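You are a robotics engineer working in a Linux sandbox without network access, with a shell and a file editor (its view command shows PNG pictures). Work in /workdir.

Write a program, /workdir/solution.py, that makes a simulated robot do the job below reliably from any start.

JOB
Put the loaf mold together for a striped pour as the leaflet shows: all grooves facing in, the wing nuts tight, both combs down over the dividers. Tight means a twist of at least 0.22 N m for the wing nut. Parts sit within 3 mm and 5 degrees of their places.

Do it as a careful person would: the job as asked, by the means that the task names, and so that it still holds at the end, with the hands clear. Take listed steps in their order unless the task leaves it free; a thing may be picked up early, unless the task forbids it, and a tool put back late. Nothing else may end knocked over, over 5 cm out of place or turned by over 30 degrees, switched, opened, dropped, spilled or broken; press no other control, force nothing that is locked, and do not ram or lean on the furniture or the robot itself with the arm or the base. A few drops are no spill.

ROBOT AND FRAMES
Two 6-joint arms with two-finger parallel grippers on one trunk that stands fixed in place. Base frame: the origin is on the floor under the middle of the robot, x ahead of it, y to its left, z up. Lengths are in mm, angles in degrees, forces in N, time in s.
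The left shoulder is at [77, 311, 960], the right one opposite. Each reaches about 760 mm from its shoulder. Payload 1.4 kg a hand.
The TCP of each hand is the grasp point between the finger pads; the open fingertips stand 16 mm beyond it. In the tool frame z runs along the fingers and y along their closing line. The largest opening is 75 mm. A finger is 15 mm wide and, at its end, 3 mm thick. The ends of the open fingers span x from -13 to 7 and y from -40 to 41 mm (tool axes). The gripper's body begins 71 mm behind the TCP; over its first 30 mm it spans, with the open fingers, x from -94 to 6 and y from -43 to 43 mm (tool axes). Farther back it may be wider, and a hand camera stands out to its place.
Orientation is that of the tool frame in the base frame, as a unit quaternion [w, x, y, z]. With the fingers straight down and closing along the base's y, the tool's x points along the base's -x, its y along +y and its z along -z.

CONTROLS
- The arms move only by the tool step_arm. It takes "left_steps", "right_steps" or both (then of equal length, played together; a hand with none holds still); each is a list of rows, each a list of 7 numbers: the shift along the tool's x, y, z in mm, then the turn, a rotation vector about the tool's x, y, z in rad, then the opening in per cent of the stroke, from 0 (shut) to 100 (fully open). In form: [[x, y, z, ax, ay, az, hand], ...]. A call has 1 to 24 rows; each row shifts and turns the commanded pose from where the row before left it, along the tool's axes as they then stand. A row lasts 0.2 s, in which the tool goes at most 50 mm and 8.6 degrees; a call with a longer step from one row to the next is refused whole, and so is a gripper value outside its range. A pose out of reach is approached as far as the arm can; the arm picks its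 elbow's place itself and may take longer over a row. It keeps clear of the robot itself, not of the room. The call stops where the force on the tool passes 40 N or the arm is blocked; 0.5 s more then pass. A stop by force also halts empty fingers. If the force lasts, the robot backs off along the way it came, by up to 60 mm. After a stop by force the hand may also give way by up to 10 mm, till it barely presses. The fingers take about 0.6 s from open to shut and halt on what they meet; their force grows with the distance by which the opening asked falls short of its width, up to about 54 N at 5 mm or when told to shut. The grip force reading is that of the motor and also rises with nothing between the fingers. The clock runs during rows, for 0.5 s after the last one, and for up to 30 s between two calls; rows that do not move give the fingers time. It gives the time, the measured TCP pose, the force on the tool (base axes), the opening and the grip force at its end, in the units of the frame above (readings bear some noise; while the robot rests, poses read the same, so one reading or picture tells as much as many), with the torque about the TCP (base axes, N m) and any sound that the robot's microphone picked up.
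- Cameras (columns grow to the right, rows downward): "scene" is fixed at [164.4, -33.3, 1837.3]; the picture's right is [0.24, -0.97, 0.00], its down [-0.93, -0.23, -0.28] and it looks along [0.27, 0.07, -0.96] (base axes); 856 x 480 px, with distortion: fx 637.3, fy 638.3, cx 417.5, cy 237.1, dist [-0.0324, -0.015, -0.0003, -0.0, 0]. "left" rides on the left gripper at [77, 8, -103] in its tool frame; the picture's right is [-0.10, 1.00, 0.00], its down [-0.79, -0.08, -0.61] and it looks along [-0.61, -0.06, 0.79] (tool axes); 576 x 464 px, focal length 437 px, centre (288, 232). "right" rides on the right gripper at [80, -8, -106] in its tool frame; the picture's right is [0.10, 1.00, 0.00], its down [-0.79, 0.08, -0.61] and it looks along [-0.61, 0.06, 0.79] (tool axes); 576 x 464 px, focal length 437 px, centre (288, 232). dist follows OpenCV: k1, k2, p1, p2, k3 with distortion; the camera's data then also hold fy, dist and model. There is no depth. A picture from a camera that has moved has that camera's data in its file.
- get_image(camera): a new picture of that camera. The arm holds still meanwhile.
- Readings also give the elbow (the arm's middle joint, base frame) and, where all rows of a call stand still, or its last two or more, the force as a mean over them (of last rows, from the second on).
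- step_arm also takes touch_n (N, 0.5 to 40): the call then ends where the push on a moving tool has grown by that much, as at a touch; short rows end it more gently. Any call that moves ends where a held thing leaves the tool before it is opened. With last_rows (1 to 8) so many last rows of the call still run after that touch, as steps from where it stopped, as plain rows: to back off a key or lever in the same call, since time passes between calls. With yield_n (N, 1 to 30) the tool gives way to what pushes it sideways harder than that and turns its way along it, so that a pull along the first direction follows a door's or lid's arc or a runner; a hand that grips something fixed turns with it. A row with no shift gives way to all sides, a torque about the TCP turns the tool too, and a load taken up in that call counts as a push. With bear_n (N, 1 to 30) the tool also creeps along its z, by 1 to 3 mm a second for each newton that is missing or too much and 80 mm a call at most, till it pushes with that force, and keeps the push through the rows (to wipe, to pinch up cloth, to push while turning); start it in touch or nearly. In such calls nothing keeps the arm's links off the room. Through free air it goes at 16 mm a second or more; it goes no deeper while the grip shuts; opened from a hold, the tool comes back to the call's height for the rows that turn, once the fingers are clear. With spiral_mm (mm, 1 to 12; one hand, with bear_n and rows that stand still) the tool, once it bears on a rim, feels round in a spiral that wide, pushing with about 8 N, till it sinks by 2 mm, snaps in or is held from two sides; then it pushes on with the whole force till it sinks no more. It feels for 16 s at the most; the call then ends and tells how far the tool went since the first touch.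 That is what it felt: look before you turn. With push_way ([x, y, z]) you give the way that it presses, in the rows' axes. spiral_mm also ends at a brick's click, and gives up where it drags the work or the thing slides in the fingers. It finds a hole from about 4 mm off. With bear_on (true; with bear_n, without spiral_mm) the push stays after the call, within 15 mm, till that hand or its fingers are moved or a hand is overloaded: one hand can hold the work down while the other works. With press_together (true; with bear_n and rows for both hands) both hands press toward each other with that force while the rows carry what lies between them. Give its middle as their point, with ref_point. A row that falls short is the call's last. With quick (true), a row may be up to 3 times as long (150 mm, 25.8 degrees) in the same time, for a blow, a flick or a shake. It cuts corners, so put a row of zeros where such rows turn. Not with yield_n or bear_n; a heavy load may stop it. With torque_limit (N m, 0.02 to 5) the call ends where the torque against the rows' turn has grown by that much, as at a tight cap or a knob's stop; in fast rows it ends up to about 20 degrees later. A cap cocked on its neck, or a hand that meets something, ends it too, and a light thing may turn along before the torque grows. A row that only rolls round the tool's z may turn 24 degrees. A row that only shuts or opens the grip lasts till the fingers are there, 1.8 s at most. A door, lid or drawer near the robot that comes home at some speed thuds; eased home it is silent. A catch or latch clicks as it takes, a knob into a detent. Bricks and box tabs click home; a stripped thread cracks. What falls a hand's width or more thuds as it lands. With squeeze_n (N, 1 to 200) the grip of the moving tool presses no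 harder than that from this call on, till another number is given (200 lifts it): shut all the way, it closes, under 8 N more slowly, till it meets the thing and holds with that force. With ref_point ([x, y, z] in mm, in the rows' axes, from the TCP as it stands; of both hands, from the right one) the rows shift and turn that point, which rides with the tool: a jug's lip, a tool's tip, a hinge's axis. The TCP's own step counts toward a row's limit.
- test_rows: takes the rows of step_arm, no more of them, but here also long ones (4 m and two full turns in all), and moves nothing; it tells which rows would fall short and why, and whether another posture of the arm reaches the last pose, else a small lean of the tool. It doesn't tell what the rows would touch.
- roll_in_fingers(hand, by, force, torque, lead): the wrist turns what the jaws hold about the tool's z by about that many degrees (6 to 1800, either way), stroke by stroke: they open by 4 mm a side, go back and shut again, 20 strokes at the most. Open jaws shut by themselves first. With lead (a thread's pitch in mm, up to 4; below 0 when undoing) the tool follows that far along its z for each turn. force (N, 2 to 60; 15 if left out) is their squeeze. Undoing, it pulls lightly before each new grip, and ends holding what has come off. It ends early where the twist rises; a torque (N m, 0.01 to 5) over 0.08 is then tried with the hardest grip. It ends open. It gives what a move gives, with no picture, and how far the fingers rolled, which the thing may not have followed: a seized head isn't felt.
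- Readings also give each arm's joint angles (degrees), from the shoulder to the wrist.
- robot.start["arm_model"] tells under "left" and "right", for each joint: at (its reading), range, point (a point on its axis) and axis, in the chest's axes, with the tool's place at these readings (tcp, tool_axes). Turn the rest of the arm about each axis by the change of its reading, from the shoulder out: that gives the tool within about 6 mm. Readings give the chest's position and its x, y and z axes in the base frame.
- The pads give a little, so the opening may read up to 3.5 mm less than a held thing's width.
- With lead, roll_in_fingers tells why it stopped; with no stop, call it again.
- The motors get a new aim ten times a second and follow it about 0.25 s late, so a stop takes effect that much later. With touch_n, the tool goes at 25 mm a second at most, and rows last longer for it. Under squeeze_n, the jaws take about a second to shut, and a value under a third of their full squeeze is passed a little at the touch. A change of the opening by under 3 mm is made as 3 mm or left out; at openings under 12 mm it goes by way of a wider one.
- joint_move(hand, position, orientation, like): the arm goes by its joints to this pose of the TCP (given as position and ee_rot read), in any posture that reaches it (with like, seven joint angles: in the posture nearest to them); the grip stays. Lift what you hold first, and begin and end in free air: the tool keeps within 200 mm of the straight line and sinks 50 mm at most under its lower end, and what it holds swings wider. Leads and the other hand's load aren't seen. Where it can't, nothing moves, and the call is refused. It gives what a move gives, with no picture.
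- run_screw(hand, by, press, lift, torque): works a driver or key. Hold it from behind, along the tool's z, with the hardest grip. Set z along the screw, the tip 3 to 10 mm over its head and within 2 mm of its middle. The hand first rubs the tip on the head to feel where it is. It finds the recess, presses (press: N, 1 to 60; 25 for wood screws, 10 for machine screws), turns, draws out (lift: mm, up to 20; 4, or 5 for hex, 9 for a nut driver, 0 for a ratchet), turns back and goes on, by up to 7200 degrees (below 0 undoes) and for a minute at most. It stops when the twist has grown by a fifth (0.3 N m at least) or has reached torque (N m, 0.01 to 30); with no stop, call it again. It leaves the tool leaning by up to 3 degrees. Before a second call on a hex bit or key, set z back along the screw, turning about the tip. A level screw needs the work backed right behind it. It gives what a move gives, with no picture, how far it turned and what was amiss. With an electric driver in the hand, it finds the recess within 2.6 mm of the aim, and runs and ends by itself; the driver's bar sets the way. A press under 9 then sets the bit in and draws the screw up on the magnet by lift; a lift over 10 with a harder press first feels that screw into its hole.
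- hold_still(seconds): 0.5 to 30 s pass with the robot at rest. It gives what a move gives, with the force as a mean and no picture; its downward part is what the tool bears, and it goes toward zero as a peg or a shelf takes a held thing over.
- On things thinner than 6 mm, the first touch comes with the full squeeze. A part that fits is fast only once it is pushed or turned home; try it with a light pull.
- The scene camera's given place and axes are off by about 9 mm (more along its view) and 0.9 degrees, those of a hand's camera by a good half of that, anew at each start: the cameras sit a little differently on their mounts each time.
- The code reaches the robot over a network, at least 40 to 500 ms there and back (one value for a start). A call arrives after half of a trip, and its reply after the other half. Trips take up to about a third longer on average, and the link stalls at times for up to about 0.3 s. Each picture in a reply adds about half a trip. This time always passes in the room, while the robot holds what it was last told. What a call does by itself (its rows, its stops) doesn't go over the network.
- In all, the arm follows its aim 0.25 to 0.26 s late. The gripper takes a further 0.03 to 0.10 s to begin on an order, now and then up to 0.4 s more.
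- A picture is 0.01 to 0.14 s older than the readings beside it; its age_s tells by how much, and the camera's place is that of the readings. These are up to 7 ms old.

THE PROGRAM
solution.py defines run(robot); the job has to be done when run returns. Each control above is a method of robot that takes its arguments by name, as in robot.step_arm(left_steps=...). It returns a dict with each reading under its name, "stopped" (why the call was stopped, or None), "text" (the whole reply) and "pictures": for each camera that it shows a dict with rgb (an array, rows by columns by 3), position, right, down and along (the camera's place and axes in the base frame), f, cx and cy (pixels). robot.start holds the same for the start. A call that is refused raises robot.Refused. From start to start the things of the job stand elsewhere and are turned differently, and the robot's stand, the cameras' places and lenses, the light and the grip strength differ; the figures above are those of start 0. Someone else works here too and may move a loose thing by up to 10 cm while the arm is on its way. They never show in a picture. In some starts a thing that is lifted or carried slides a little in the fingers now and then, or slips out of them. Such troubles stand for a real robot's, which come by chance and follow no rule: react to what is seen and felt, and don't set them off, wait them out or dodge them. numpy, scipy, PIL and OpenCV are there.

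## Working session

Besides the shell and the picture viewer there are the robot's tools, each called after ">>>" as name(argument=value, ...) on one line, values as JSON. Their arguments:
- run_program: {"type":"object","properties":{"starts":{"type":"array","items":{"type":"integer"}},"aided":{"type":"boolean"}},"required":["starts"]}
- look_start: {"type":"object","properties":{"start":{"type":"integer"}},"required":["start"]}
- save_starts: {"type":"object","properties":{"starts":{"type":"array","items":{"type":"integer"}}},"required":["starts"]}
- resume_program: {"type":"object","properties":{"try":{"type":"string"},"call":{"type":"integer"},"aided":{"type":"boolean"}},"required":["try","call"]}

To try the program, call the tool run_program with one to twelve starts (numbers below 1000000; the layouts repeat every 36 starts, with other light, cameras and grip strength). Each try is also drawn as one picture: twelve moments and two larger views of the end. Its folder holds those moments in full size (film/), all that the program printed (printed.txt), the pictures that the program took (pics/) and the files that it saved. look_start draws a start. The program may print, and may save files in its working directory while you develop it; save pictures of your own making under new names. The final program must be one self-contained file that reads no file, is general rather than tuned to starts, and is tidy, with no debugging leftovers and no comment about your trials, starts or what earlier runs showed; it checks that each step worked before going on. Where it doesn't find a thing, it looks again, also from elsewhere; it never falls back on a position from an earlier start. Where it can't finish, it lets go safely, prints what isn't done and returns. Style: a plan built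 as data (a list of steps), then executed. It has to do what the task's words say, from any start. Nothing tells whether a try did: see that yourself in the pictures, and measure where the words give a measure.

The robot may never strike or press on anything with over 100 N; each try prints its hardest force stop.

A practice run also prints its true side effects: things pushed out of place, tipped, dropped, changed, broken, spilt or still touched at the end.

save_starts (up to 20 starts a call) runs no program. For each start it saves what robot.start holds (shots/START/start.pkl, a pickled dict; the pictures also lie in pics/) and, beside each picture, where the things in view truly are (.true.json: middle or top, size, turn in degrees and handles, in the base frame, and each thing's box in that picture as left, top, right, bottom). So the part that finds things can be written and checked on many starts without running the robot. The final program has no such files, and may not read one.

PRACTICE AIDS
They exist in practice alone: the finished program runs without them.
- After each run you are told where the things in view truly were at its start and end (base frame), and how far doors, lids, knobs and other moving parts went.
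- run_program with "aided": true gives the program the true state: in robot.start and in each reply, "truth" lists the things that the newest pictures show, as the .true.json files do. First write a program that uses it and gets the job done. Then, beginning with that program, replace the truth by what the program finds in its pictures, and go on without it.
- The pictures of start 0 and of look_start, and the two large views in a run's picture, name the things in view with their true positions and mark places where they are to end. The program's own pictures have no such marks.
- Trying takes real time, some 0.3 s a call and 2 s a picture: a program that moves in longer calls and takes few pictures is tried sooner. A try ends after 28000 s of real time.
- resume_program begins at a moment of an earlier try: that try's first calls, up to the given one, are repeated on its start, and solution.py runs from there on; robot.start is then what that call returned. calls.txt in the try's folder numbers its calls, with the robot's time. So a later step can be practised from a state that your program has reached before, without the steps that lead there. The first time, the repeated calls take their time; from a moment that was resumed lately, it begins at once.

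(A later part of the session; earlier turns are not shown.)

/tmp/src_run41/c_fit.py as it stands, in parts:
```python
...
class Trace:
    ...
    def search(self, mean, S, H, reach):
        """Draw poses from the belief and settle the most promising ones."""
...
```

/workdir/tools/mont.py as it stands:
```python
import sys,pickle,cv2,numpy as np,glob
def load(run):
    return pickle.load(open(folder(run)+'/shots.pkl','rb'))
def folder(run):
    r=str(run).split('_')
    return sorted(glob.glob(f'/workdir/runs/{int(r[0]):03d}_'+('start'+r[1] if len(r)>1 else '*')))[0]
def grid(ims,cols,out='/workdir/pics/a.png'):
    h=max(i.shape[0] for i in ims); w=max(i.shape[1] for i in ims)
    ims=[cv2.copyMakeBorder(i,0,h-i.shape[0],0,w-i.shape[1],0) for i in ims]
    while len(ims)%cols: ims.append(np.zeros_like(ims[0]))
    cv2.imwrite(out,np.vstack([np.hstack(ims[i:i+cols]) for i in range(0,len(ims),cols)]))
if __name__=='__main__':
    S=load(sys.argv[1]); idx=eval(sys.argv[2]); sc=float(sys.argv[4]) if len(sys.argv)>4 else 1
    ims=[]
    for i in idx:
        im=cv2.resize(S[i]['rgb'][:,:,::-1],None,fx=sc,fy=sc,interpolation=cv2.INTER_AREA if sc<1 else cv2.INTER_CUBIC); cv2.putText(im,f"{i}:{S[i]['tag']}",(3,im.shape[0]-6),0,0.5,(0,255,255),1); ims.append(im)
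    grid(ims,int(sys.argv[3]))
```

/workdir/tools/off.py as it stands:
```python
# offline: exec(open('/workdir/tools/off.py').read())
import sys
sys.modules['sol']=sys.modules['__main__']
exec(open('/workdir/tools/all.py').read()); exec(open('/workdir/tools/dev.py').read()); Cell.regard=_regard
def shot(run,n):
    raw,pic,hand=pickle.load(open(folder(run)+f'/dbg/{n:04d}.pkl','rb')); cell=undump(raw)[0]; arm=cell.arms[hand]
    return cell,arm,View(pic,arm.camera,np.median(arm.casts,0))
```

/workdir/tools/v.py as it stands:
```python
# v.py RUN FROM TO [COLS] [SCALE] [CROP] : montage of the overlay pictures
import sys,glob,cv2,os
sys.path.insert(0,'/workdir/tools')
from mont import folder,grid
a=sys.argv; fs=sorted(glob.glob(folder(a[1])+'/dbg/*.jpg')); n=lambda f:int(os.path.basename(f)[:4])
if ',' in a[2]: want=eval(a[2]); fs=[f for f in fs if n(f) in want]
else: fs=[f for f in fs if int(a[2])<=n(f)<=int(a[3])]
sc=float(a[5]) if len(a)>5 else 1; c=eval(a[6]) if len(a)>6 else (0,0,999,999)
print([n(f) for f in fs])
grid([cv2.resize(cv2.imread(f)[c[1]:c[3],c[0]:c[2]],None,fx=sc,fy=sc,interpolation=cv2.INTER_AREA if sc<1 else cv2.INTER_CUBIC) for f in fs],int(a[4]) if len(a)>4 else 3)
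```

```bash
cd /workdir; tools/m 41_253 450 700 | grep -vE "examine|cover" | cut -c1-140 | head -60; python tools/v.py 41_253 '77,79,81,179,181,215,217,300,303,308,353,366' 0 4 0.6
```

```text
[450] at grip [ 1.22 0.5 -0.42 -0. 0.28 0.19]
[452] shut p[ 451.1 -518.7 764.2] F[ 0.1 -0.4 1.8] gap 8.4 g 35.2 
[453] lifted p[ 451.3 -519.2 807. ] F[-0.1 0.3 -1.4] gap 8.4 g 35.1 
[454] follow nut 0.67 [ 6.43 2.98 -0.27 1.36 1.32 2.09]
[454] in hand [ 5.5 3.51 -0.42 3.47 0.52 2.29]
[454] PUT nut [ 445.31 -517.68 747.65]
[459] down [ 2.08 3.39 -1.34 0.12 0.09 0.08] p[ 442.1 -521.4 765.3] F[ 0.4 -1.3 2.1] gap 8.4 g 35.4 
[463] TAKE nut right [ 432.44 -520.47 745.69] lean 7 [-0.04 -0.86 0.5 ] 11.5
[471] at grip [-0.25 -0.55 -1.72 -0.1 0.16 0.11]
[473] shut p[ 432.5 -518.7 764.1] F[-0.1 -0.3 0.2] gap 8.4 g 32.5 
[474] lifted p[ 431.8 -518.4 808.5] F[-0.3 0.7 -2.1] gap 8.4 g 32.5 
[475] in hand [ 0.91 -3.01 1.13 -27.04 1.5 0.79]
[475] PUT nut [ 356.94 -514.18 747.65]
[480] down [ 0.57 -0.59 0.46 0.09 -0.08 0.06] p[ 353.3 -517.2 765.5] F[-0.8 0.5 0.4] gap 8.4 g 32.2 
[484] TAKE nut right [ 346.21 -524.08 745.78] lean 7 [-0.06 -0.87 0.5 ] 11.5
[494] at grip [-0.06 0.45 0.15 0.13 0.14 -0.16]
[496] shut p[ 350.4 -522.4 764.9] F[ 0.2 -0.4 0.3] gap 8.4 g 33.7 
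[497] lifted p[ 351.8 -522.1 810.7] F[-1.2 0.6 -0.2] gap 8.4 g 33.5 
[498] in hand [ -2.09 -2.6 1.04 -27.26 0.34 -3.81]
[498] PUT nut [ 415.01 -518.53 747.65]
[503] down [-0.88 0.18 -0.58 -0.32 0.09 -0.27] p[ 412.6 -521.6 765.7] F[ 0.5 -0.4 -0.2] gap 8.4 g 33.5 
[507] TAKE nut right [ 407.62 -525.83 747.09] lean 20 [ 0.28 -0.96 0.01] 35.0
[517] at grip [ 0.03 0.24 -2.29 0.03 0.18 0.12]
[519] shut p[ 403.4 -531.5 758.2] F[-0.7 -0.4 -1.2] gap 9.1 g 21.6 stopped in row 4 (right hand): the held thing left th
[521] TROUBLE missed the grip on a nut
[521] RECOVER missed the grip on a nut []
[525] TAKE nut right [ 407.52 -526.34 747.41] lean 24 [ 0.26 -0.97 -0.04] 35.0
[528] follow nut 0.25 False
[528] follow nut 0.36 False
[529] TROUBLE lost sight of a nut
[529] RECOVER lost sight of a nut ['nut']
[543] found nut [ 403.64 -514.66 752.17] 98 -0.44 0.93 48 11
[545] TAKE nut right [ 404.82 -514.93 747.12] lean 7 [-0.02 0.87 0.49] 11.5
[553] at grip [ 1.65 -0.57 0.59 0.1 0.35 -0.26]
[555] shut p[ 409. -514.5 763.8] F[0. 0.2 0.5] gap 8.4 g 35.5 
[556] lifted p[ 410.1 -515.1 807.5] F[ 0.3 -1. 0.4] gap 8.4 g 35.3 
[557] follow nut 0.92 [-2.14 3.77 -3.86 -0.36 0.33 -9.86]
[557] in hand [-1.35 3.13 1.17 28.76 3.4 -9.75]
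[557] PUT nut [ 439.4 -516.43 747.65]
[562] down [-0.13 -1.24 0.42 -0.05 -0.07 0.12] p[ 432.2 -517.8 766. ] F[ 0.3 -0.5 -0.6] gap 8.4 g 35.2 
[566] TAKE nut right [ 429.69 -526. 745.55] lean 14 [0.03 0.88 0.48] 11.5
[574] at grip [ 0.44 0.63 0.02 -0.03 0.21 -0.01]
[576] shut p[ 430.9 -520.7 763.7] F[-0.9 -0.3 -0.4] gap 8.4 g 32.9 
[577] lifted p[ 429.7 -521.1 806.7] F[-1. -0.1 -2.1] gap 8.4 g 32.8 
[578] in hand [-0.92 1.25 0.28 27.18 -0.79 -2.36]
[578] PUT nut [ 368.04 -518.87 747.65]
[583] down [-0.26 0.93 0.33 -0.03 0.18 -0.02] p[ 362.7 -520.8 763.4] F[0. 0. 1.] gap 8.4 g 32.9 
[587] TAKE nut right [ 362.49 -527.58 747. ] lean 20 [-0.28 0.96 -0. ] 35.0
[595] at grip [ 0.91 -0.78 -1.85 0.2 0.61 -0.37]
[597] shut p[ 357.8 -533.7 757.6] F[-0.7 -0.3 2.8] gap 33.8 g 16.0 
[598] lifted p[ 359.4 -534.2 781.2] F[-0.7 0.7 1.3] gap 17.1 g 0.0 stopped in row 4 (right hand): the held thing left th
[598] TROUBLE lost sight of a nut
[598] RECOVER lost sight of a nut ['nut']
[608] found nut [ 367.86 -531.13 742.76] 144 -0.08 0.94 28 2
[610] TAKE nut right [ 365.16 -530.58 747.21] lean 32 [-0.27 0.96 0.03] 35.0
[618] at grip [-0.11 -0.18 0.15 -0. 0.05 0.16]
[620] shut p[ 362. -538.3 757. ] F[-0.1 1. 2. ] gap 33.8 g 15.3 
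[621] lifted p[ 362.6 -540.2 780.4] F[-0.6 1.4 -0.1] gap 16.3 g 0.0 stopped in row 4 (right hand): the held thing left t
[621] TROUBLE lost sight of a nut
[621] RECOVER lost sight of a nut ['nut']
[79, 81, 308, 366]
```

```bash
cd /workdir; cat src/g_plan.py
```

```text
# ---------------------------------------------------------------- where the parts belong

class Seat:
    """A part's place on the base. The part starts to engage `entry` mm above it, in the parts of kind `guide`."""

    def __init__(self, name, kind, place, yaws, entry, guide=None):
        self.name, self.kind, self.entry, self.guide = name, kind, entry, guide
        self.poses = [frame(turn(Z, yaw), place) for yaw in yaws]
        self.place = np.array(place, float)


WALL_TOP = BASE_THICK + WALL_HIGH
WALL_SEATS = [Seat(f'long wall {n + 1}', 'wall', (0, j * STUD_Y, BASE_THICK), [90 - 90 * j], STUD_TOP - BASE_THICK)
              for n, j in enumerate(BOTH)]
PLATE_SEATS = [Seat(f'end plate {n + 1}', 'plate', (i * GROOVE_X, 0, BASE_THICK), [-90 * i], WALL_HIGH, 'wall')
               for n, i in enumerate(BOTH)]
NUT_SEATS = [Seat(f'wing nut {n + 1}', 'nut', (i * STUD_X, j * STUD_Y, STUD_TOP), range(0, 360, 15), 0)
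             for n, (i, j) in enumerate([(-1, -1), (1, 1), (-1, 1), (1, -1)])]
DIVIDER_SEATS = [Seat(f'divider {n + 1}', 'divider', (0, k * LANE, BASE_THICK), [0, 180], WALL_HIGH, 'plate')
                 for n, k in enumerate((0, -1, 1))]
COMB_SEATS = [Seat(f'comb {n + 1}', 'comb', (i * NOTCH_X, 0, WALL_TOP - NOTCH_DEEP), [90, -90], 23, 'wall')
              for n, i in enumerate(BOTH)]
SEATS = WALL_SEATS + PLATE_SEATS + NUT_SEATS + DIVIDER_SEATS + COMB_SEATS
MOLD = np.array([[[-127, -74, 0], [127, 74, 112]]], float)


# ---------------------------------------------------------------- ways to hold a part

FINGERTIP = np.array([[6.7, 0, TIP], [-4.5, 0, TIP], [-9.0, 0, 10.0]])
GRIP_DEPTH = {'wall': 28.0, 'plate': 26.0, 'divider': 24.0, 'comb': 11.5}
WING_SPAN, ASKEW_SPAN, WING_TIPS = 35.0, 34.0, np.array([0, 0, 13.5])
NUT_PAD = np.array([0.8, 0, 9])
LEANS, ROUGH_LEANS = range(-52, 53, 4), (-54, -46, -39.5, *range(-35, 36, 7), 39.5, 46, 54)
LIFT, SWEEP_OPENING = 35.0, 9.0


def stations(start, goal, step):
    mm, degrees = apart(start, goal)
    count = max(1, math.ceil((mm + 2.5 * degrees) / step))
    return [between(start, goal, k / count) for k in range(count + 1)]


def upright(T):
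    return T[2, 2] > 0.8


def pinch(point, down, across, lean, depth, pad, cant=0):
    """The tool frame that has the pad's point `pad` on the line down through `point`, and its tips `depth` below."""
    R = turn(np.cross(across, down), cant) @ turn(across, lean) @ axes_zy(down, across)
    T = frame(R, point - R @ pad)
    return shifted(T, down * (depth - ((apply(T, FINGERTIP) - point) @ down).max()))


class Grip:
    """The tool's frame in a part's frame, the way along which it comes in, and the width between the pads."""

    def __init__(self, local, way, width, cost=0.0, margin=13.0):
        self.local, self.way, self.width, self.cost = local, way, width, cost
        self.opening, self.steepness = min(STROKE, width + margin), -local[2, 2]
        self.on_top = way[2] < -0.99

    def at(self, T, back=0.0):
        """The tool's frame for a part at T, this far before it gets there."""
        return T @ shifted(self.local, -back * self.way)

    def slanted(self, share=1.0):
        """The same grip, come to along the fingers instead of straight down."""
        way = unit(self.way + share * (self.local[:3, 2] - self.way))
        return Grip(self.local, way, self.width, self.cost + 2 * share, self.opening - self.width)


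def nut_holds(down, rough):
    """By the wing tips, or roughly by the hub's two ends."""
    holds, depth = [], min(10, (SHAPES['nut'].lowest(down) - WING_TIPS) @ down - 0.1)
    for cant in range(-30, 31, 10) if rough else (0,):
        dip = abs(math.sin(math.radians(cant)))
        if cant == 0 or depth > WING_SPAN * dip - 2:
            holds.append((WING_TIPS, down, unit(X - down * down[0]), depth - 17.5 * dip, NUT_PAD, cant, WING_SPAN, abs(cant) / 6))
        if rough and abs(down[2]) < 0.6:
            holds.append((5.6 * Z, down, unit(Z - down * down[2]), -1 - 3 * dip, NUT_PAD, cant, 11.5, 1 + abs(cant) / 6))
    return holds


def askew_grip(down, skew, lean, cant, lift):
    """The pads close on a nut from any side, with the lower fingertip just off the floor, and hold whatever they meet."""
    nut, across = SHAPES['nut'], turn(down, skew) @ unit(X - down * down[0])
    reach = nut.edges.reshape(-1, 3) @ across
    point, opening = nut.middle + across * ((reach.max() + reach.min()) / 2 - nut.middle @ across), np.ptp(reach) + 10
    depth = (nut.lowest(down) - point) @ down - lift - (opening / 2 + 2) * abs(math.sin(math.radians(cant)))
    return Grip(pinch(point, down, across, lean, depth, NUT_PAD, cant), down, ASKEW_SPAN, 3 + lift / 2 + abs(cant) / 3, opening - ASKEW_SPAN)


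def slab_holds(kind, down, rough):
    """By the two faces at the top; if the part has fallen over, also at its other edges or across its height."""
    length, thickness, height = np.diff(SHAPES[kind].bounds, axis=0)[0]
    shifts, depth = length * np.array([-0.3, -0.15, 0, 0.15, 0.3] if rough else [0]), GRIP_DEPTH[kind]
    holds = [([x, 0, height], -Z, Y, depth, thickness, abs(x) / 10) for x in shifts]
    if rough and down[2] > -0.95:
        side = math.copysign(1, down[1])
        holds += [([x, 0, z], way, Y, 12.0, thickness, 2 + abs(x) / 10) for x in shifts for z, way in ((height, -Z), (0, Z))]
        holds += [([s * length / 2, 0, z * height], -s * X, Y, 16.0, thickness, length / 25) for s in BOTH for z in (0.2, 0.5, 0.8)]
        holds += [([x, -side * thickness / 2, height / 2], side * Y, Z, deep, height, cost + abs(x) / 25)
                  for x in shifts for deep, cost in ((thickness - 1.5, 0), (0.6 * thickness, 2))]
    return [(point, way, across, deep, [-0.2 * deep, 0, TIP - 0.6 * deep], 0, width, cost)
            for point, way, across, deep, width, cost in holds if way @ down > -0.2 and width < STROKE]


def grips(kind, T, rough=False):
    """The ways to take hold of a part that rests at T; `rough` ones are second best."""
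    down = -T[2, :3]
    holds = nut_holds(down, rough) if kind == 'nut' else slab_holds(kind, down, rough)
    found = [Grip(pinch(np.array(point), way, flip * across, lean, depth, pad, cant), way, width, cost + (lean / 35) ** 2)
             for point, way, across, depth, pad, cant, width, cost in holds for lean in (ROUGH_LEANS if rough else LEANS) for flip in BOTH]
    own = placed(SHAPES[kind].hull, np.eye(4))
    palm = gripper_shape(STROKE, np.array([80.0, 0, -106])).hull[2 * len(FINGER_SLABS):]
    return [grip for grip in found if separation(placed(palm, grip.local), own) > 4]


def strain(space, T, opening, rise, way=-Z):
    """How awkward it is to bring the tool to T over this last stretch of its way; infinite if it cannot be done."""
    tool = space.arm.tool
    q = tool.solve(T)
    spare = slack(q)
    if spare > 4:
        top = tool.solve(shifted(T, -rise * way))
        spare = min(spare, slack(top))
    if spare <= 4:
        return math.inf
    room = space.room(q, opening, None, 12)
    if room < 3 or space.room(top, opening, None, 12) < 6:
        return math.inf
    return 20 / spare + 12 / room


def leeway(space, grip, T):
    """By how much the tool, coming to a part at T, keeps or misses its tightest limit."""
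    q, top = (space.arm.tool.solve(grip.at(T, back)) for back in (0, LIFT))
    spare = min(slack(q), slack(top)) - 4
    return spare - 50 if spare <= 0 else min(spare, space.room(q, grip.opening, None, 12) - 3, space.room(top, grip.opening, None, 12) - 6)


class Move:
    """One arm takes a part with one grip and lets it go at `pose`, from where it comes to `rest`."""

    def __init__(self, cost, arm, thing, grip, pose, rest=None):
        self.cost, self.arm, self.thing, self.grip, self.pose, self.rest = cost, arm, thing, grip, pose, rest


def cheapest(moves):
    return min((move for move in moves if move and move.cost < math.inf), key=lambda move: move.cost, default=None)


class Planner:
    """Finds how a part gets to its seat: at once, or by way of places where it is set down and taken anew."""

    def __init__(self, cell, thing, lenience=0.1):
        self.cell, self.thing, self.kind = cell, thing, thing.kind
        # A hold turns out a little otherwise than planned, so the hand may lean more once it has the part.
        self.lenience = lenience if thing.held else 0.0
        self.spaces = {arm: cell.space(arm, [thing], alone=True).grazing() for arm in cell.arms.values()}
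        mold = placed(MOLD, cell.base.T if cell.site is None else cell.site)
        self.later = {arm: Space(arm, np.vstack([space.obstacles, mold])) for arm, space in self.spaces.items()}
        self.obstacles = np.vstack([cell.obstacles([thing]), mold] + cell.swept())
        self.takes = self.ways_to_take(grips(self.kind, thing.T))

    def strain_at(self, arm, grip, T, rise=LIFT, way=-Z):
        return strain(self.spaces[arm], grip.at(T), grip.opening, rise, way)

    def coming_in(self, arm, grip, T):
        return self.strain_at(arm, grip, T, LIFT, T[:3, :3] @ grip.way)

    def whim(self):
        """After a failure, other choices get their chance."""
        return self.cell.rng.uniform(0, self.thing.failures)

    def ways_to_take(self, choice):
        T = self.thing.T
        moves = [Move(grip.cost + self.coming_in(arm, grip, T) + self.whim(), arm, self.thing, grip, T) for arm in self.spaces for grip in choice]
        return sorted((move for move in moves if move.cost < math.inf and self.pinches_alone(move)), key=lambda move: move.cost)

    def pinches_alone(self, take):
        """Nothing but the part would come between the pads."""
        jaw = np.array([[[-4, -take.grip.opening / 2, 0], [6, take.grip.opening / 2, 10]]])
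        return separation(placed(jaw, take.grip.at(take.pose)), self.spaces[take.arm].obstacles) > 0

    def into_seat(self, arm, grip, seat, cost=0.0):
        """The easiest of a seat's poses for this grip; that pose is given in the base's frame."""
        steepness = grip.steepness + self.lenience
        fit = steepness > 0.78 and grip.width == WING_SPAN if self.kind == 'nut' else steepness > 0.65 and grip.on_top
        cost += 4 * (1 - grip.steepness)
        return cheapest(Move(cost + self.strain_at(arm, grip, self.cell.base.T @ pose, seat.entry + 15) + self.whim(), arm, self.thing, grip, pose)
                        for pose in seat.poses if fit)

    def direct(self, seat):
        return cheapest(self.into_seat(take.arm, take.grip, seat, take.cost) for take in self.takes)

    def free_place(self, attitude):
        """A random pose in this attitude on the table or on a board, and a cost for its nearness to things; or None."""
        table, shape, rng = self.cell.table, SHAPES[self.kind], self.cell.rng
        T = frame(turn(Z, rng.uniform(0, 360)) @ attitude, [*rng.uniform([max(table.near, 230), max(table.right, -520)], [600, 560]), 0])
        corners = apply(T, shape.corners)
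        inset = table.inset(corners).min()
        if inset < (30 if self.kind == 'nut' else 8):
            return None
        floor = TABLE + BOARD_THICK * any((np.abs(apply(inv(board.T), corners)[:, :2]) < board.shape.bounds[1, :2] - 6).all()
                                         for board in self.cell.all('board'))
        T[2, 3] = floor - apply(T, shape.lowest(-T[2, :3]))[2]
        room = separation(placed(shape.hull, T), self.obstacles[tops(self.obstacles) > floor + 4])
        return None if room < 14 else (T, 25 / room + max(0, 90 - inset) / 30 + np.linalg.norm(T[:2, 3] - self.cell.base.T[:2, 3]) / 400)

    def set_down(self, take, rest):
        """The cheapest way to leave the part at `rest`. A nut that is let go tipped falls upright."""
        moves, floor = [], apply(rest, self.thing.shape.lowest(-rest[2, :3]))[2]
        for tip in (-28, -18, 0, 18, 28) if self.kind == 'nut' and upright(rest) and not upright(take.pose) else (0,):
            pose = shifted(rest @ frame(turn(X, tip)), HUB_RADIUS * abs(math.sin(math.radians(tip))) * Z)
            tips = apply(take.grip.at(pose), np.vstack([FINGERTIP + s * take.grip.opening / 2 * Y for s in BOTH]))
            drop, steepness = max(0, floor - tips[:, 2].min()), -take.grip.at(pose)[2, 2]
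            if steepness + self.lenience > 0.68 and drop < 12:
                pose = shifted(pose, drop * Z)
                cost = take.cost + (tip / 22) ** 2 + 3 * (1 - steepness) + drop + self.strain_at(take.arm, take.grip, pose)
                moves.append(Move(cost, take.arm, self.thing, take.grip, pose, rest))
        return cheapest(moves)

    def to_table(self, takes, attitude, onward):
        """The best move to a free place at which one of the `onward` moves can take over."""
        moves = []
        for count in range(15000 if takes and onward else 0):
            rest, cost = self.free_place(attitude) or (None, math.inf)
            cost += first_finite(move.cost + strain(self.later[move.arm], rest @ move.grip.local, move.grip.opening, LIFT)
                                 for move in onward if rest is not None)
            move = cost < math.inf and next(filter(None, (self.set_down(take, rest) for take in takes)), None)
            if move:
                move.cost += cost
                moves.append(move)
            if len(moves) * (1 + count / 1500) > 30:
                break
        return cheapest(moves)

    def regrip(self, seat, takes=None):
        """Stand the part where it can be taken to its seat from."""
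        onward = [self.into_seat(arm, grip, seat, grip.cost) for arm in self.spaces for grip in grips(self.kind, np.eye(4))[::3]]
        takes = [take for take in takes or self.takes if take.grip.steepness > 0.25]
        return self.to_table(takes, np.eye(3), sorted(filter(None, onward), key=lambda move: move.cost))

    def stand(self, takes):
        """Stand the part at an open place."""
        onward = [Move(grip.cost, arm, self.thing, grip, None) for arm in self.spaces for grip in grips(self.kind, np.eye(4)) if grip.cost < 0.25]
        return self.to_table([take for take in takes if take.grip.steepness > 0.25], np.eye(3), onward)

    def clear(self):
        """Move the part out of the way, if possible so that it stands ready."""
        return self.stand(self.takes) or self.fetch()

    def rough_takes(self):
        choice = grips(self.kind, self.thing.T, rough=True)
        takes = self.ways_to_take(choice)
        if self.kind == 'nut' and (not takes or takes[0].cost > 8 or self.thing.failures > 1):
            takes += self.ways_to_take([grip.slanted() for grip in choice] + self.askew_grips())
        return sorted(takes, key=lambda move: move.cost)

    def askew_grips(self):
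        """Breed grips on a nut, from random ones toward those that leave the most room."""
        rng, T, low, high = self.cell.rng, self.thing.T, np.array([0, -54, -12, 0, 0]), np.array([360, 54, 12, 2.5, 1])
        rows, ranked = rng.uniform(low, high, (2500, 5)), []
        for size in (0.08, 0.06, 0.04, 0.03, 0.02, 0.01):
            for row in rows:
                grip = askew_grip(-T[2, :3], *row[:4]).slanted(row[4])
                ranked.append((max(leeway(space, grip, T) for space in self.spaces.values()) - grip.cost / 4, row, grip))
            ranked.sort(key=lambda entry: -entry[0])
            best = np.array([row for _, row, _ in ranked[:400]])
            best = best[np.sort(np.unique(best[:, :2] // [15, 10], axis=0, return_index=True)[1])][:15]
            rows = np.clip(np.repeat(best, 25, 0) + rng.normal(0, size, (25 * len(best), 5)) * [120, 100, 60, 6, 3], low, high)
        return [grip for _, _, grip in ranked[:150]]

    def fetch(self):
        """Bring the part, held anyhow, to an open place where it is easy to take."""
        return self.lay(self.rough_takes()[:25], np.eye(3) if upright(self.thing.T) else turn(X, math.copysign(90, self.thing.T[2, 1])))

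    def lay(self, takes, attitude):
        choice = [grip for grip in grips(self.kind, frame(attitude), self.kind != 'nut') if grip.cost < 1.7 and (self.kind != 'nut' or grip.steepness > 0.5)]
        onward = [Move(grip.cost, arm, self.thing, grip, None) for arm in self.spaces for grip in choice]
        return self.to_table(takes, attitude, sorted(onward, key=lambda move: move.cost))

    def anywhere(self, take):
        """Leave the held part at a free place, in whatever attitude the hold allows."""
        return (self.kind != 'divider' and self.stand([take]) or self.lay([take], turn(X, 90)) or self.lay([take], turn(X, -90))
                or self.to_table([take], self.thing.T[:3, :3], [take]))

    def pass_on(self, take, seat):
        """Where in the air, and how, the other hand takes the part by its top from the hand that has it."""
        giver, taker, rng, moves = take.arm, self.cell.other(take.arm), self.cell.rng, []
        hand = np.vstack([placed(giver.hull(take.grip.opening), take.grip.at(np.eye(4), back)) for back in (0, 20)])
        choice = [grip for grip in grips(self.kind, np.eye(4), rough=True) if grip.steepness > 0.8
                  and all(separation(placed(taker.hull(grip.opening), grip.at(np.eye(4), back)), hand) > 7 for back in (0, 25, 50))]
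        costs = [grip.cost + getattr(self.into_seat(taker, grip, seat), 'cost', 12) for grip in choice]
        for k in np.argsort(costs)[rng.integers(min(10, len(choice)), size=1200)] if choice else ():
            a, b = take.grip.local[:3, 2], choice[k].local[:3, 2]
            apart_from = unit(a - b + rng.normal(0, 0.05, 3))
            R = rot(rng.normal(0, [0.3, 0.4, 0.6])) @ axes_zy(SIDE[giver.hand] * Y, -Z) @ axes_zy(apart_from, a + b + rng.normal(0, 0.1, 3)).T
            T = frame(R, rng.uniform([280, -160, TABLE + 100], [520, 160, TABLE + 280]) - R @ self.thing.shape.middle)
            cost = take.cost + costs[k] + (T[2, 3] - TABLE) / 150 + self.coming_in(giver, take.grip, T)
            cost += self.coming_in(taker, choice[k], T) if cost < math.inf else 0
            if cost < math.inf and separation(placed(self.thing.shape.hull, T), self.obstacles) > 30:
                qa, qb = giver.tool.solve(take.grip.at(T)), taker.tool.solve(choice[k].at(T))
                if min(separation(links(giver.hand, qa), taker.boxes(qb)), separation(links(taker.hand, qb), giver.boxes(qa))) > 20:
                    moves.append(Move(cost, taker, self.thing, choice[k], T))
            if len(moves) == 30:
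                break
        return cheapest(moves)

    def take_to_pass_on(self, seat):
        """A rough hold from which the part gets to its seat, if need be by way of the other hand."""
        takes = self.rough_takes()
        direct = [(self.into_seat(take.arm, take.grip, seat, take.cost), take) for take in takes[:40]]
        options = [pair for pair in direct if pair[0]] or [(self.pass_on(take, seat), take) for take in takes[:8] + takes[8:64:7]]
        return min((pair for pair in options if pair[0]), key=lambda pair: pair[0].cost, default=(None, None))[1]

    def draw_back(self, point):
        """Slide the standing part along its length, away from a point, until only one of its clips holds it."""
        T, own = self.thing.T, self.thing.shape.hull + [[0, -4, 6], [0, 4, 0]]
        way = T[:3, 0] * np.sign((T[:3, 3] - point) @ T[:3, 0])
        others = np.vstack([placed(thing.shape.hull, thing.T) for thing in self.cell.things if thing is not self.thing])
        for stroke in (74, 60, 45):
            rest = shifted(T, stroke * way)
            if separation(placed(own, rest), others) > 0:
                move = cheapest(Move(take.cost + self.strain_at(take.arm, take.grip, rest), take.arm, self.thing, take.grip, rest, rest)
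                                for take in self.takes)
                if move:
                    return move
        return None

    def awkwardness(self, point):
        """How hemmed in, or how far out of reach, a part would be at this point."""
        dot, tall = placed(np.zeros((1, 2, 3)), frame(None, point + 60 * Z)), self.obstacles[tops(self.obstacles) > point[2] + 25]
        far = min(np.linalg.norm((point - shoulder(hand))[:2]) for hand in SIDE)
        return (110 - separation(dot, tall, 110)) / 10 + max(0, far - 450) / 10 + max(0, 60 - self.cell.table.inset(point)) / 10

    def sweep(self):
        """A stroke of the fingertips that slides the part to where it is easier to get at. The move's pose is the tool's last."""
        thing, rng, moves = self.thing, self.cell.rng, []
        own, floor = placed(thing.shape.hull, thing.T), self.cell.floor(thing.middle[None, :2])[0]
        others = self.cell.obstacles([thing])
        others = others[tops(others) > floor + 4]
        # A nut may spin as it is pushed, so it is its middle that keeps a wing's length from other things.
        body, clear = (thing.shape.middle + np.zeros((1, 2, 3)), 24) if self.kind == 'nut' else (thing.shape.hull, 6)
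        room, inset = min(clear, separation(placed(body, thing.T), others)), self.cell.table.inset(thing.middle)
        inset = np.clip(30, min(70, inset - 3), inset + 10)
        for _ in range(4000):
            bearing = rng.uniform(0, 360) if self.kind == 'nut' else heading(thing.T[:3, 0]) + 90 * rng.integers(4)
            arm, stroke = list(self.spaces)[rng.integers(2)], level(bearing) * rng.uniform(20, 80)
            way = stations(thing.T, shifted(thing.T, stroke), 10.0)
            if self.cell.table.inset(thing.middle + stroke) < inset or any(separation(placed(body, T), others) < room - 1 for T in way):
                continue
            R = turn(level(rng.uniform(0, 360)), rng.uniform(0, 62)) @ turn(Z, rng.uniform(0, 360)) @ TOOL_DOWN
            tips = np.vstack([FINGERTIP + s * (SWEEP_OPENING / 2 + 3) * Y for s in BOTH]) @ R.T
            T = frame(R, [*(thing.middle - tips.mean(0))[:2], floor + min(3.0, thing.shape.bounds[1, 1] - 1.5) - tips[:, 2].min()])
            if slack(arm.tool.solve(T)) < 0:
                continue
            first = next(pose for pose in (shifted(T, -back * level(bearing)) for back in range(12, 400, 4))
                         if separation(placed(arm.hull(SWEEP_OPENING), pose), own) > 4)
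            last = shifted(first, stroke + 4 * level(bearing))
            cost = self.awkwardness(thing.middle + stroke) + self.whim() + apart(first, T)[0] / 15
            for share in (0, 1, 0.5, 0.25, 0.75):
                cost += strain(self.spaces[arm], between(first, last, share), SWEEP_OPENING, LIFT) / 5 if cost < math.inf else 0
            if cost < math.inf:
                moves.append(Move(cost, arm, thing, Grip(inv(thing.T) @ first, -thing.T[2, :3], SWEEP_OPENING, margin=0), last, way[-1]))
            if len(moves) == 60:
                break
        return cheapest(moves)


def first_finite(costs):
    return next((cost for cost in costs if cost < math.inf), math.inf)
```

View /workdir/pics/a.png

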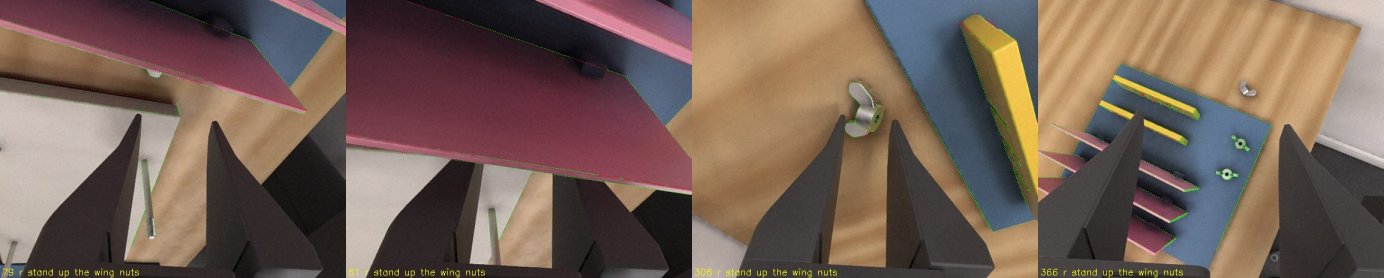

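```bash
cd /workdir; sed -n 8,60p runs/041_start253/looks.txt | cut -c1-170 | tail -25; cat tools/v.py | head -30; cat tools/zoom.py | head -30
```

```text
105 stand up the wing nuts com8:0.94/152/4 nut3:0.94/89/0 com4:0.95/68/0 boa5:0.83/40/1 nut13:0.99/41/2 div6:0.89/13/0
108 stand up the wing nuts boa5:0.86/181/2 com4:0.92/163/5 com8:0.97/129/1 nut3:0.83/81/4 nut13:0.98/39/0 div6:0.97/23/1 nut14:0.93/12/1
114 stand up the wing nuts boa5:0.92/146/8 com4:0.97/174/4 com8:0.95/146/1 div6:0.95/86/1 nut3:0.92/76/0 div7:1.00/30/0 nut13:0.93/64/2 nut14:0.96/18/0
117 stand up the wing nuts com8:0.65/127/1 com4:0.79/110/0 boa5:0.99/71/1 div6:0.91/59/0 nut13:0.89/75/2 nut3:0.92/12/4
119 stand up the wing nuts com4:0.84/95/2 nut3:0.80/106/1 boa5:0.99/73/2 com8:0.69/62/1 nut13:0.92/82/1 div6:0.88/20/0
121 stand up the wing nuts com4:0.88/94/3 nut3:0.83/109/4 boa5:0.91/84/1 nut13:0.90/85/0 com8:0.78/30/0 div6:0.71/13/1
126 stand up the wing nuts com8:0.70/122/3 boa5:0.99/63/2 nut13:0.90/83/1 nut3:0.90/80/2 div6:0.90/51/0 com4:0.74/43/0
129 stand up the wing nuts nut13:0.97/98/1 com8:0.75/91/1 div6:0.98/99/1 boa5:0.97/61/0 nut3:0.93/60/0 div7:0.93/45/1 com4:0.89/41/1 nut14:0.83/37/4
135 stand up the wing nuts div6:0.98/104/2 com8:0.69/86/0 div7:0.97/77/0 nut3:0.90/61/0 boa5:0.94/51/0 com4:0.81/29/0 nut13:0.97/58/0 nut14:0.93/16/1
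138 stand up the wing nuts boa5:1.00/97/2 com8:0.75/76/0 nut14:0.87/58/4 nut13:0.97/55/1 div6:0.94/16/0 nut3:0.99/14/0
140 stand up the wing nuts boa5:0.96/86/2 nut14:0.82/77/2 nut13:0.95/73/0 com8:0.79/15/0 nut3:0.93/10/0
142 stand up the wing nuts boa5:0.96/84/2 nut14:0.82/85/3 nut13:0.92/71/0 nut3:0.90/14/0
147 stand up the wing nuts boa5:0.99/79/1 nut13:0.92/65/4 nut3:0.92/54/1 com8:0.81/34/0 nut14:1.00/38/0 com4:0.47/9/0!
150 stand up the wing nuts boa5:0.94/70/0 div1:0.96/42/3 nut14:0.80/38/2
156 stand up the wing nuts div1:0.96/57/1 boa5:0.99/62/1 nut14:0.92/63/3 div7:0.84/17/1 bas0:0.79/15/3
159 stand up the wing nuts bas0:0.81/71/1 nut14:0.87/62/1 boa5:0.99/49/3
161 stand up the wing nuts nut14:0.90/82/0 boa5:0.81/44/1
163 stand up the wing nuts nut14:0.86/90/1 boa5:0.80/43/1
168 stand up the wing nuts nut14:0.82/89/7 boa5:0.84/53/4 bas0:0.33/24/1!
171 stand up the wing nuts nut14:0.86/102/2 wal10:0.96/95/3 pla9:0.93/117/6 pla2:0.94/113/2 boa11:0.70/139/3 wal12:0.82/27/1
177 stand up the wing nuts wal10:0.89/147/2 pla2:0.99/135/4 pla9:0.98/114/3 wal12:0.95/82/2 nut14:0.84/96/3 boa11:0.99/27/0
180 stand up the wing nuts div1:0.78/227/3 bas0:0.84/143/1 div7:0.84/60/4 boa5:1.00/19/0
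182 stand up the wing nuts div1:0.76/273/4 div7:0.40/118/7! bas0:0.97/40/0 boa5:1.00/12/0
189 stand up the wing nuts div1:1.00/126/0 bas0:0.96/118/0 div6:0.96/124/1 boa5:0.96/100/1 div7:1.00/109/0 com8:0.93/90/1 com4:0.97/68/0 nut13:0.93/35/0
191 stand up the wing nuts div1:0.99/158/1 boa5:0.96/87/0 div7:1.00/97/1 bas0:0.97/79/2 div6:1.00/66/0 com4:0.92/38/0 nut15:0.99/40/6
# v.py RUN FROM TO [COLS] [SCALE] [CROP] : montage of the overlay pictures
import sys,glob,cv2,os
sys.path.insert(0,'/workdir/tools')
from mont import folder,grid
a=sys.argv; fs=sorted(glob.glob(folder(a[1])+'/dbg/*.jpg')); n=lambda f:int(os.path.basename(f)[:4])
if ',' in a[2]: want=eval(a[2]); fs=[f for f in fs if n(f) in want]
else: fs=[f for f in fs if int(a[2])<=n(f)<=int(a[3])]
sc=float(a[5]) if len(a)>5 else 1; c=eval(a[6]) if len(a)>6 else (0,0,999,999)
print([n(f) for f in fs])
grid([cv2.resize(cv2.imread(f)[c[1]:c[3],c[0]:c[2]],None,fx=sc,fy=sc,interpolation=cv2.INTER_AREA if sc<1 else cv2.INTER_CUBIC) for f in fs],int(a[4]) if len(a)>4 else 3)
# zoom.py RUN '[n,..]' KIND [HALF] [COLS]: raw + overlay crops round the held/last thing of this kind
import sys; sys.path.insert(0,'/workdir/tools')
exec(open('/workdir/tools/off.py').read())
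from mont import folder,grid
run,ns,kind=sys.argv[1],eval(sys.argv[2]),sys.argv[3]; h=int(sys.argv[4]) if len(sys.argv)>4 else 40
ims=[]
have=sorted(int(f[-8:-4]) for f in glob.glob(folder(run)+'/dbg/*.pkl'))
for n in sorted({max(k for k in have if k<=n) for n in ns}):
    raw,pic,hand=pickle.load(open(folder(run)+f'/dbg/{n:04d}.pkl','rb')); cell=undump(raw)[0]; arm=cell.arms[hand]
    view=View(pic,arm.camera,np.median(arm.casts,0)); ts=cell.all(kind); t=next((t for t in ts if t.held),None) or min(ts,key=lambda t:np.linalg.norm(t.middle-arm.T[:3,3]))
    u,v=view.project(t.middle[None])[0].astype(int); ov=cv2.imread(folder(run)+f'/dbg/{n:04d}.jpg')
    for im in (pic['rgb'][...,2::-1],ov):
        im=cv2.copyMakeBorder(np.ascontiguousarray(im),h,h,h,h,0); ims.append(cv2.resize(im[max(v,0):max(v,0)+2*h,max(u,0):max(u,0)+2*h],(240,240),interpolation=cv2.INTER_CUBIC))
[cv2.putText(im,str(n),(3,18),0,.6,(0,255,255),2) for im,n in zip(ims[::2],sorted({max(k for k in have if k<=n) for n in ns}))]
grid(ims,int(sys.argv[5]) if len(sys.argv)>5 else 6)
```

```bash
cd /workdir; python tools/zoom.py 41_253 '[60,121,163,354,377,516,594,617,65]' nut 75 6; awk '$1>=345 && $1<=380' runs/041_start253/looks.txt | cut -c1-150; awk '$1>=587 && $1<=620' runs/041_start253/looks.txt | cut -c1-150
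```

```text
345 stand up the wing nuts com4:0.85/164/3 boa5:0.92/74/1 nut15:0.92/62/3 nut3:1.00/13/1
348 stand up the wing nuts boa5:1.00/76/1 nut15:0.90/62/2 nut3:0.91/48/0
350 stand up the wing nuts boa5:0.95/83/1 nut15:0.83/81/2 nut3:0.84/25/1
352 stand up the wing nuts nut15:0.85/90/7 boa5:0.91/82/2 nut3:0.84/13/4
354 stand up the wing nuts nut15:0.91/90/4 boa5:0.93/81/0 nut3:0.86/13/1
366 stand up the wing nuts boa5:0.98/143/1 div6:1.00/102/0 com4:0.92/96/0 com8:0.90/77/1 div7:0.98/80/0 div1:0.97/34/0 nut3:0.95/29/0 nut13:0.99/27/0
368 stand up the wing nuts boa5:0.95/134/3 com4:0.91/113/2 nut3:0.95/65/0 nut13:0.92/44/0 nut15:0.92/51/3 com8:0.90/33/1
371 stand up the wing nuts boa5:0.92/161/2 com4:0.98/109/0 com8:0.99/59/0 nut15:0.92/82/3 nut3:0.84/48/2 nut13:0.91/37/3 div6:0.97/33/1 div1:0.90/29/1
373 stand up the wing nuts boa5:0.91/155/8 com4:0.96/85/1 com8:0.99/64/0 nut15:0.89/81/1 nut3:0.81/47/1 nut13:0.86/36/1 div6:0.97/33/1
375 stand up the wing nuts boa5:0.92/128/1 com4:0.97/70/1 com8:1.00/61/0 nut15:0.91/85/2 nut3:0.96/17/1
377 stand up the wing nuts boa5:0.92/131/3 com8:0.99/63/2 nut15:0.88/83/1 com4:0.97/67/1 nut3:0.86/21/1 nut13:0.79/12/0
587 stand up the wing nuts com4:0.97/95/9 boa5:0.99/72/1 nut15:0.96/62/3
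590 stand up the wing nuts boa5:0.84/100/0 nut15:0.86/75/4 nut3:0.83/49/1
592 stand up the wing nuts boa5:0.92/102/0 nut15:0.81/80/2 nut3:0.85/31/0
594 stand up the wing nuts boa5:0.95/100/2 nut15:0.82/90/2
608 stand up the wing nuts com4:0.97/90/1 com8:0.82/94/0 boa5:0.99/77/1 div6:0.99/79/0 div7:0.88/51/0 nut3:0.94/33/0
610 stand up the wing nuts boa5:0.93/114/1 nut3:0.92/72/0 nut15:0.85/58/3 com4:0.88/25/1 com8:0.96/28/0
613 stand up the wing nuts boa5:0.92/130/3 com4:0.97/113/1 div6:0.94/71/2 com8:0.96/59/0 nut3:0.87/72/1 nut13:0.86/58/1 nut15:0.92/82/3 div7:1.00/44/1
615 stand up the wing nuts boa5:0.91/123/2 com4:0.96/116/0 div6:0.89/65/2 com8:0.95/59/0 nut3:0.83/68/1 nut15:0.93/84/1 nut13:0.89/58/2 div1:0.96/25/0
617 stand up the wing nuts com4:0.98/128/1 boa5:0.90/105/2 com8:0.94/59/0 nut3:0.88/71/1 nut15:0.90/83/1 nut13:0.88/55/3 div6:1.00/22/0 bas0:0.86/16/0
```

View /workdir/pics/a.png

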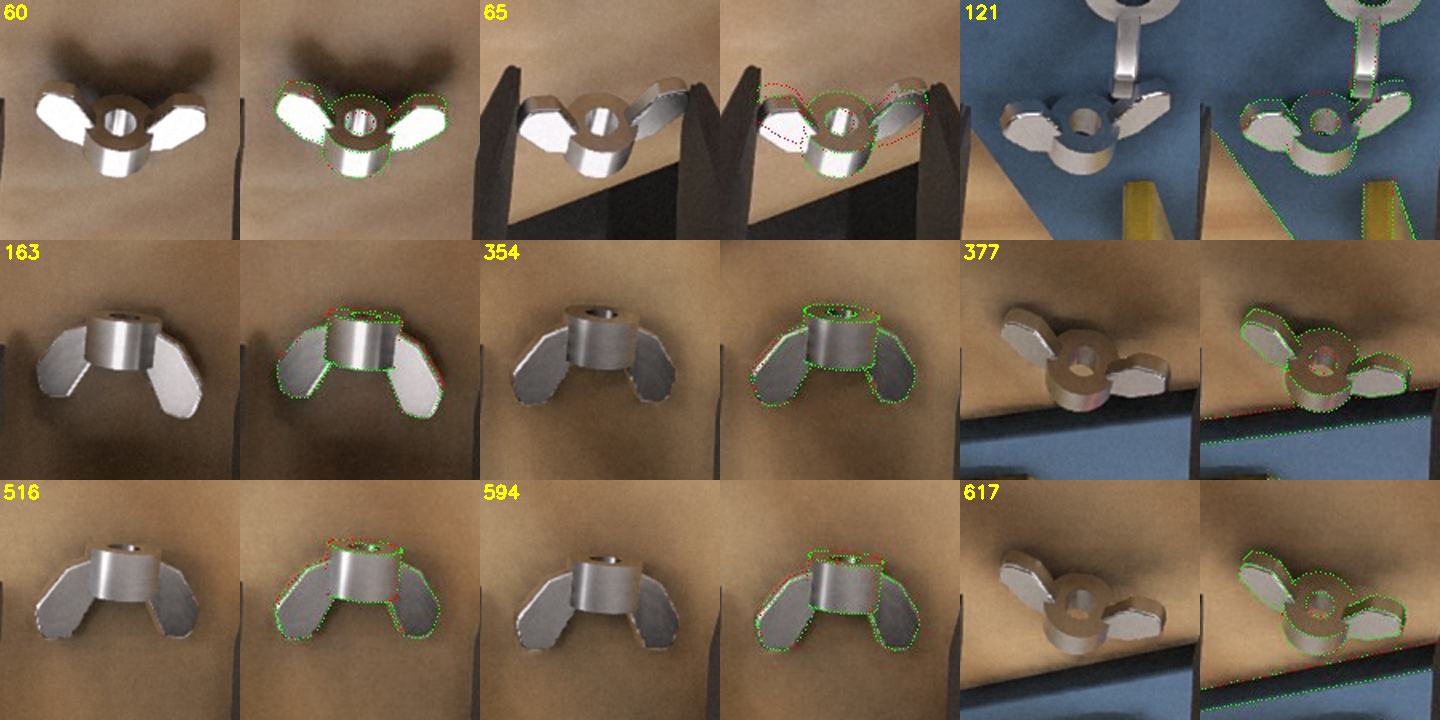

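```bash
cd /workdir; cat > exp/s_tips.py <<'E'
import glob,re,numpy as np,sys
rows=[]
num=lambda s:np.array(s.split(),float)
for f in sorted(glob.glob('runs/03[245]_*/notes.txt')+glob.glob('runs/04[1-9]_*/notes.txt')):
    L=[l for l in open(f) if 'votes' not in l and 'follow' not in l]
    for i,l in enumerate(L):
        m=re.search(r'\[(\d+)\] TAKE nut (\w+) \[([^\]]*)\] lean (\d+) \[([^\]]*)\] (\S+)',l)
        if not m or float(m.group(6))!=35 or num(m.group(5))[2]<-0.8: continue
        blk=L[i+1:i+6]; t=''.join(blk)
        g=re.search(r'at grip \[([^\]]*)\]',blk[0]); s=re.search(r'shut p\[([^\]]*)\].*?F\[([^\]]*)\].*?gap (\S+) g (\S+)',blk[1])
        if not g or not s: continue
        h=re.search(r'in hand \[([^\]]*)\]',blk[3]); ok=bool(h)
        down=ok and 'TROUBLE' not in blk[4] and 'TROUBLE' not in L[i+6]
        rows.append((f.split('/')[1][1:3]+'_'+f.split('/')[1][9:],int(m.group(1)),m.group(2)[0],num(m.group(3)),int(m.group(4)),num(m.group(5)),num(g.group(1))[:3],num(s.group(2))[2],float(s.group(3)),float(s.group(4)),ok,down,num(h.group(1)) if h else None))
print(len(rows),sum(r[10] for r in rows),sum(r[11] for r in rows))
for r in rows:
    if not r[11]: print(r[0],r[1],r[2],r[3].round(),'lean',r[4],r[5],'at',r[6],'F',r[7],'gap',r[8],r[9],r[10],r[12])
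ok=np.array([r[10] for r in rows])
for name,v in (('F',[r[7] for r in rows]),('atz',[r[6][2] for r in rows]),('atx',[r[6][0] for r in rows]),('lean',[r[4] for r in rows]),('gap',[r[8] for r in rows]),('y',[r[3][1] for r in rows])):
    v=np.array(v); q=np.quantile(v,[0,.2,.4,.6,.8,1]); print(name,[(round(a,1),f"{(~ok[(v>=a)&(v<=b)]).sum()}/{((v>=a)&(v<=b)).sum()}") for a,b in zip(q,q[1:])])
H=np.array([r[12] for r in rows if r[10]]); S=np.array([np.sign(r[5][1]) for r in rows if r[10]])
print('in hand along way: ',np.quantile(H[:,1]*S,[.05,.25,.5,.75,.95]),'z',np.quantile(H[:,2],[.05,.25,.5,.75,.95]))
E
python exp/s_tips.py; sed -n 1,60p src/b_shapes.py | grep -n -i -E "wing|hub|FINGER|TIP" 
```

```text
224 200 197
32_121 67 r [ 293. -150.  748.] lean 40 [-0.01  0.99  0.13] at [1.15 0.52 0.07] F 0.4 gap 33.8 16.5 False None
32_127 152 r [ 384. -413.  747.] lean 32 [ 0.29 -0.96  0.01] at [ 0.83 -0.52 -1.63] F 1.5 gap 33.7 15.7 False None
32_127 209 r [ 386. -417.  748.] lean 24 [-0.29  0.96 -0.01] at [ 0.47 -0.21 -1.94] F 0.5 gap 33.7 16.0 False None
34_125 72 r [ 316. -427.  756.] lean 20 [0.03 1.   0.  ] at [1.12 0.23 0.62] F 0.9 gap 13.2 14.3 False None
34_132 113 r [ 347. -342.  747.] lean 28 [0.21 0.97 0.07] at [ 0.22  1.22 -1.23] F 4.9 gap 9.4 31.4 False None
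34_132 236 r [ 315. -337.  747.] lean 32 [ 0.25  0.97 -0.01] at [-1.06  1.01  0.62] F 3.1 gap 33.8 15.3 False None
34_132 256 r [ 322. -336.  748.] lean 28 [-0.29 -0.96  0.05] at [-0.74  0.45  1.28] F 2.1 gap 33.8 14.7 True [ 0.55  0.86  0.23 -0.89 -1.85 -0.5 ]
34_132 442 l [522. 242. 747.] lean 20 [-0.28 -0.96  0.  ] at [ 0.22 -3.03 -0.75] F 1.4 gap 33.6 15.3 True [-0.5  -3.62  0.78 -2.64 -2.62 -0.3 ]
34_132 505 l [521. 140. 748.] lean 20 [-0.29 -0.96  0.01] at [ 0.48 -0.42 -0.26] F 0.6 gap 33.8 15.2 False None
34_134 121 r [ 399. -280.  755.] lean 32 [-0.14  0.96  0.23] at [ 5.59  0.08 -7.14] F 3.9 gap 0.0 11.6 False None
34_136 73 r [282.  89. 749.] lean 20 [ 0.03 -1.   -0.02] at [ 0.77 -0.18  0.51] F 3.0 gap 33.8 12.8 True [ 0.1   0.04 -0.23  0.81 -0.43  4.29]
34_142 154 r [ 340. -294.  755.] lean 20 [ 0.28  0.96 -0.01] at [ 0.28  1.43 -2.1 ] F 0.8 gap 33.4 14.3 False None
35_181 166 r [ 349. -523.  747.] lean 20 [ 0.28 -0.96 -0.  ] at [ 1.2   0.06 -2.62] F 3.7 gap 33.5 14.4 False None
35_181 223 r [ 350. -526.  748.] lean 16 [-0.28  0.96 -0.04] at [ 1.15 -0.3  -2.86] F 3.0 gap 33.5 15.5 False None
35_190 120 l [360.   1. 748.] lean 16 [-0.    1.    0.01] at [-0.    0.13 -1.71] F 2.7 gap 33.8 17.0 False None
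41_227 158 r [ 438. -429.  747.] lean 20 [ 0.22 -0.97 -0.06] at [ 1.   -0.46 -3.89] F 2.9 gap 33.8 15.4 False None
41_227 199 r [ 437. -431.  749.] lean 24 [ 0.37 -0.93  0.03] at [ 1.42 -1.49 -3.4 ] F 2.3 gap 23.2 16.1 False None
41_227 217 r [ 437. -431.  748.] lean 20 [ 0.3  -0.95  0.01] at [ 1.4   0.41 -2.7 ] F 2.1 gap 33.2 15.8 False None
41_227 237 r [ 439. -436.  749.] lean 20 [ 0.34 -0.94  0.  ] at [ 1.98 -0.55 -2.97] F 2.3 gap 23.2 15.9 False None
41_234 111 r [ 338. -363.  755.] lean 28 [-0.23  0.97  0.01] at [ 1.54  0.71 -2.13] F 3.0 gap 33.4 15.6 False None
41_247 71 l [392. 445. 755.] lean 20 [-0.28 -0.96  0.  ] at [ 1.11 -0.02 -1.25] F 2.6 gap 33.8 14.9 False None
41_253 345 r [ 334. -521.  747.] lean 16 [ 0.28 -0.96 -0.01] at [ 0.44  1.3  -2.31] F 3.2 gap 33.4 15.3 False None
41_253 368 r [ 339. -524.  747.] lean 32 [ 0.27 -0.96  0.01] at [-0.16 -0.08  0.25] F 2.1 gap 33.8 14.2 False None
41_253 507 r [ 408. -526.  747.] lean 20 [ 0.28 -0.96  0.01] at [ 0.03  0.24 -2.29] F -1.2 gap 9.1 21.6 False None
41_253 587 r [ 362. -528.  747.] lean 20 [-0.28  0.96 -0.  ] at [ 0.91 -0.78 -1.85] F 2.8 gap 33.8 16.0 False None
41_253 610 r [ 365. -531.  747.] lean 32 [-0.27  0.96  0.03] at [-0.11 -0.18  0.15] F 2.0 gap 33.8 15.3 False None
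41_253 633 r [ 368. -535.  748.] lean 24 [-0.28  0.96  0.01] at [0.35 0.77 0.96] F 3.1 gap 33.8 15.9 False None
F [(np.float64(-1.2), '6/47'), (np.float64(0.9), '2/54'), (np.float64(1.7), '5/46'), (np.float64(2.3), '8/50'), (np.float64(3.0), '8/50')]
atz [(np.float64(-7.1), '17/45'), (np.float64(-1.1), '0/47'), (np.float64(-0.3), '2/47'), (np.float64(0.1), '2/48'), (np.float64(0.5), '3/46')]
atx [(np.float64(-2.8), '1/45'), (np.float64(-0.4), '4/47'), (np.float64(0.0), '3/45'), (np.float64(0.4), '4/45'), (np.float64(0.9), '12/45')]
lean [(np.float64(7.0), '13/75'), (np.float64(20.0), '13/85'), (np.float64(24.0), '5/70'), (np.float64(28.0), '7/81'), (np.float64(36.0), '1/50')]
gap [(np.float64(0.0), '12/51'), (np.float64(33.6), '12/131'), (np.float64(33.8), '10/71'), (np.float64(33.8), '10/93'), (np.float64(34.2), '0/52')]
y [(np.float64(-534.7), '8/45'), (np.float64(-478.5), '0/45'), (np.float64(-436.5), '7/44'), (np.float64(-387.5), '5/45'), (np.float64(-273.8), '4/45')]
in hand along way:  [-0.561  -0.1125  0.28    1.      3.7615] z [-1.1315 -0.2625  0.335   1.01    2.113 ]
9:HUB_RADIUS, HUB_HIGH, WING_THICK = 7.5, 9.6, 3.0
10:WING = [(7.3, 2.9), (11.6, 4.7), (17.1, 11.2), (17.5, 14.0), (16.0, 18.3), (13.2, 19.2), (9.8, 18.4), (5.6, 9.8)]
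```

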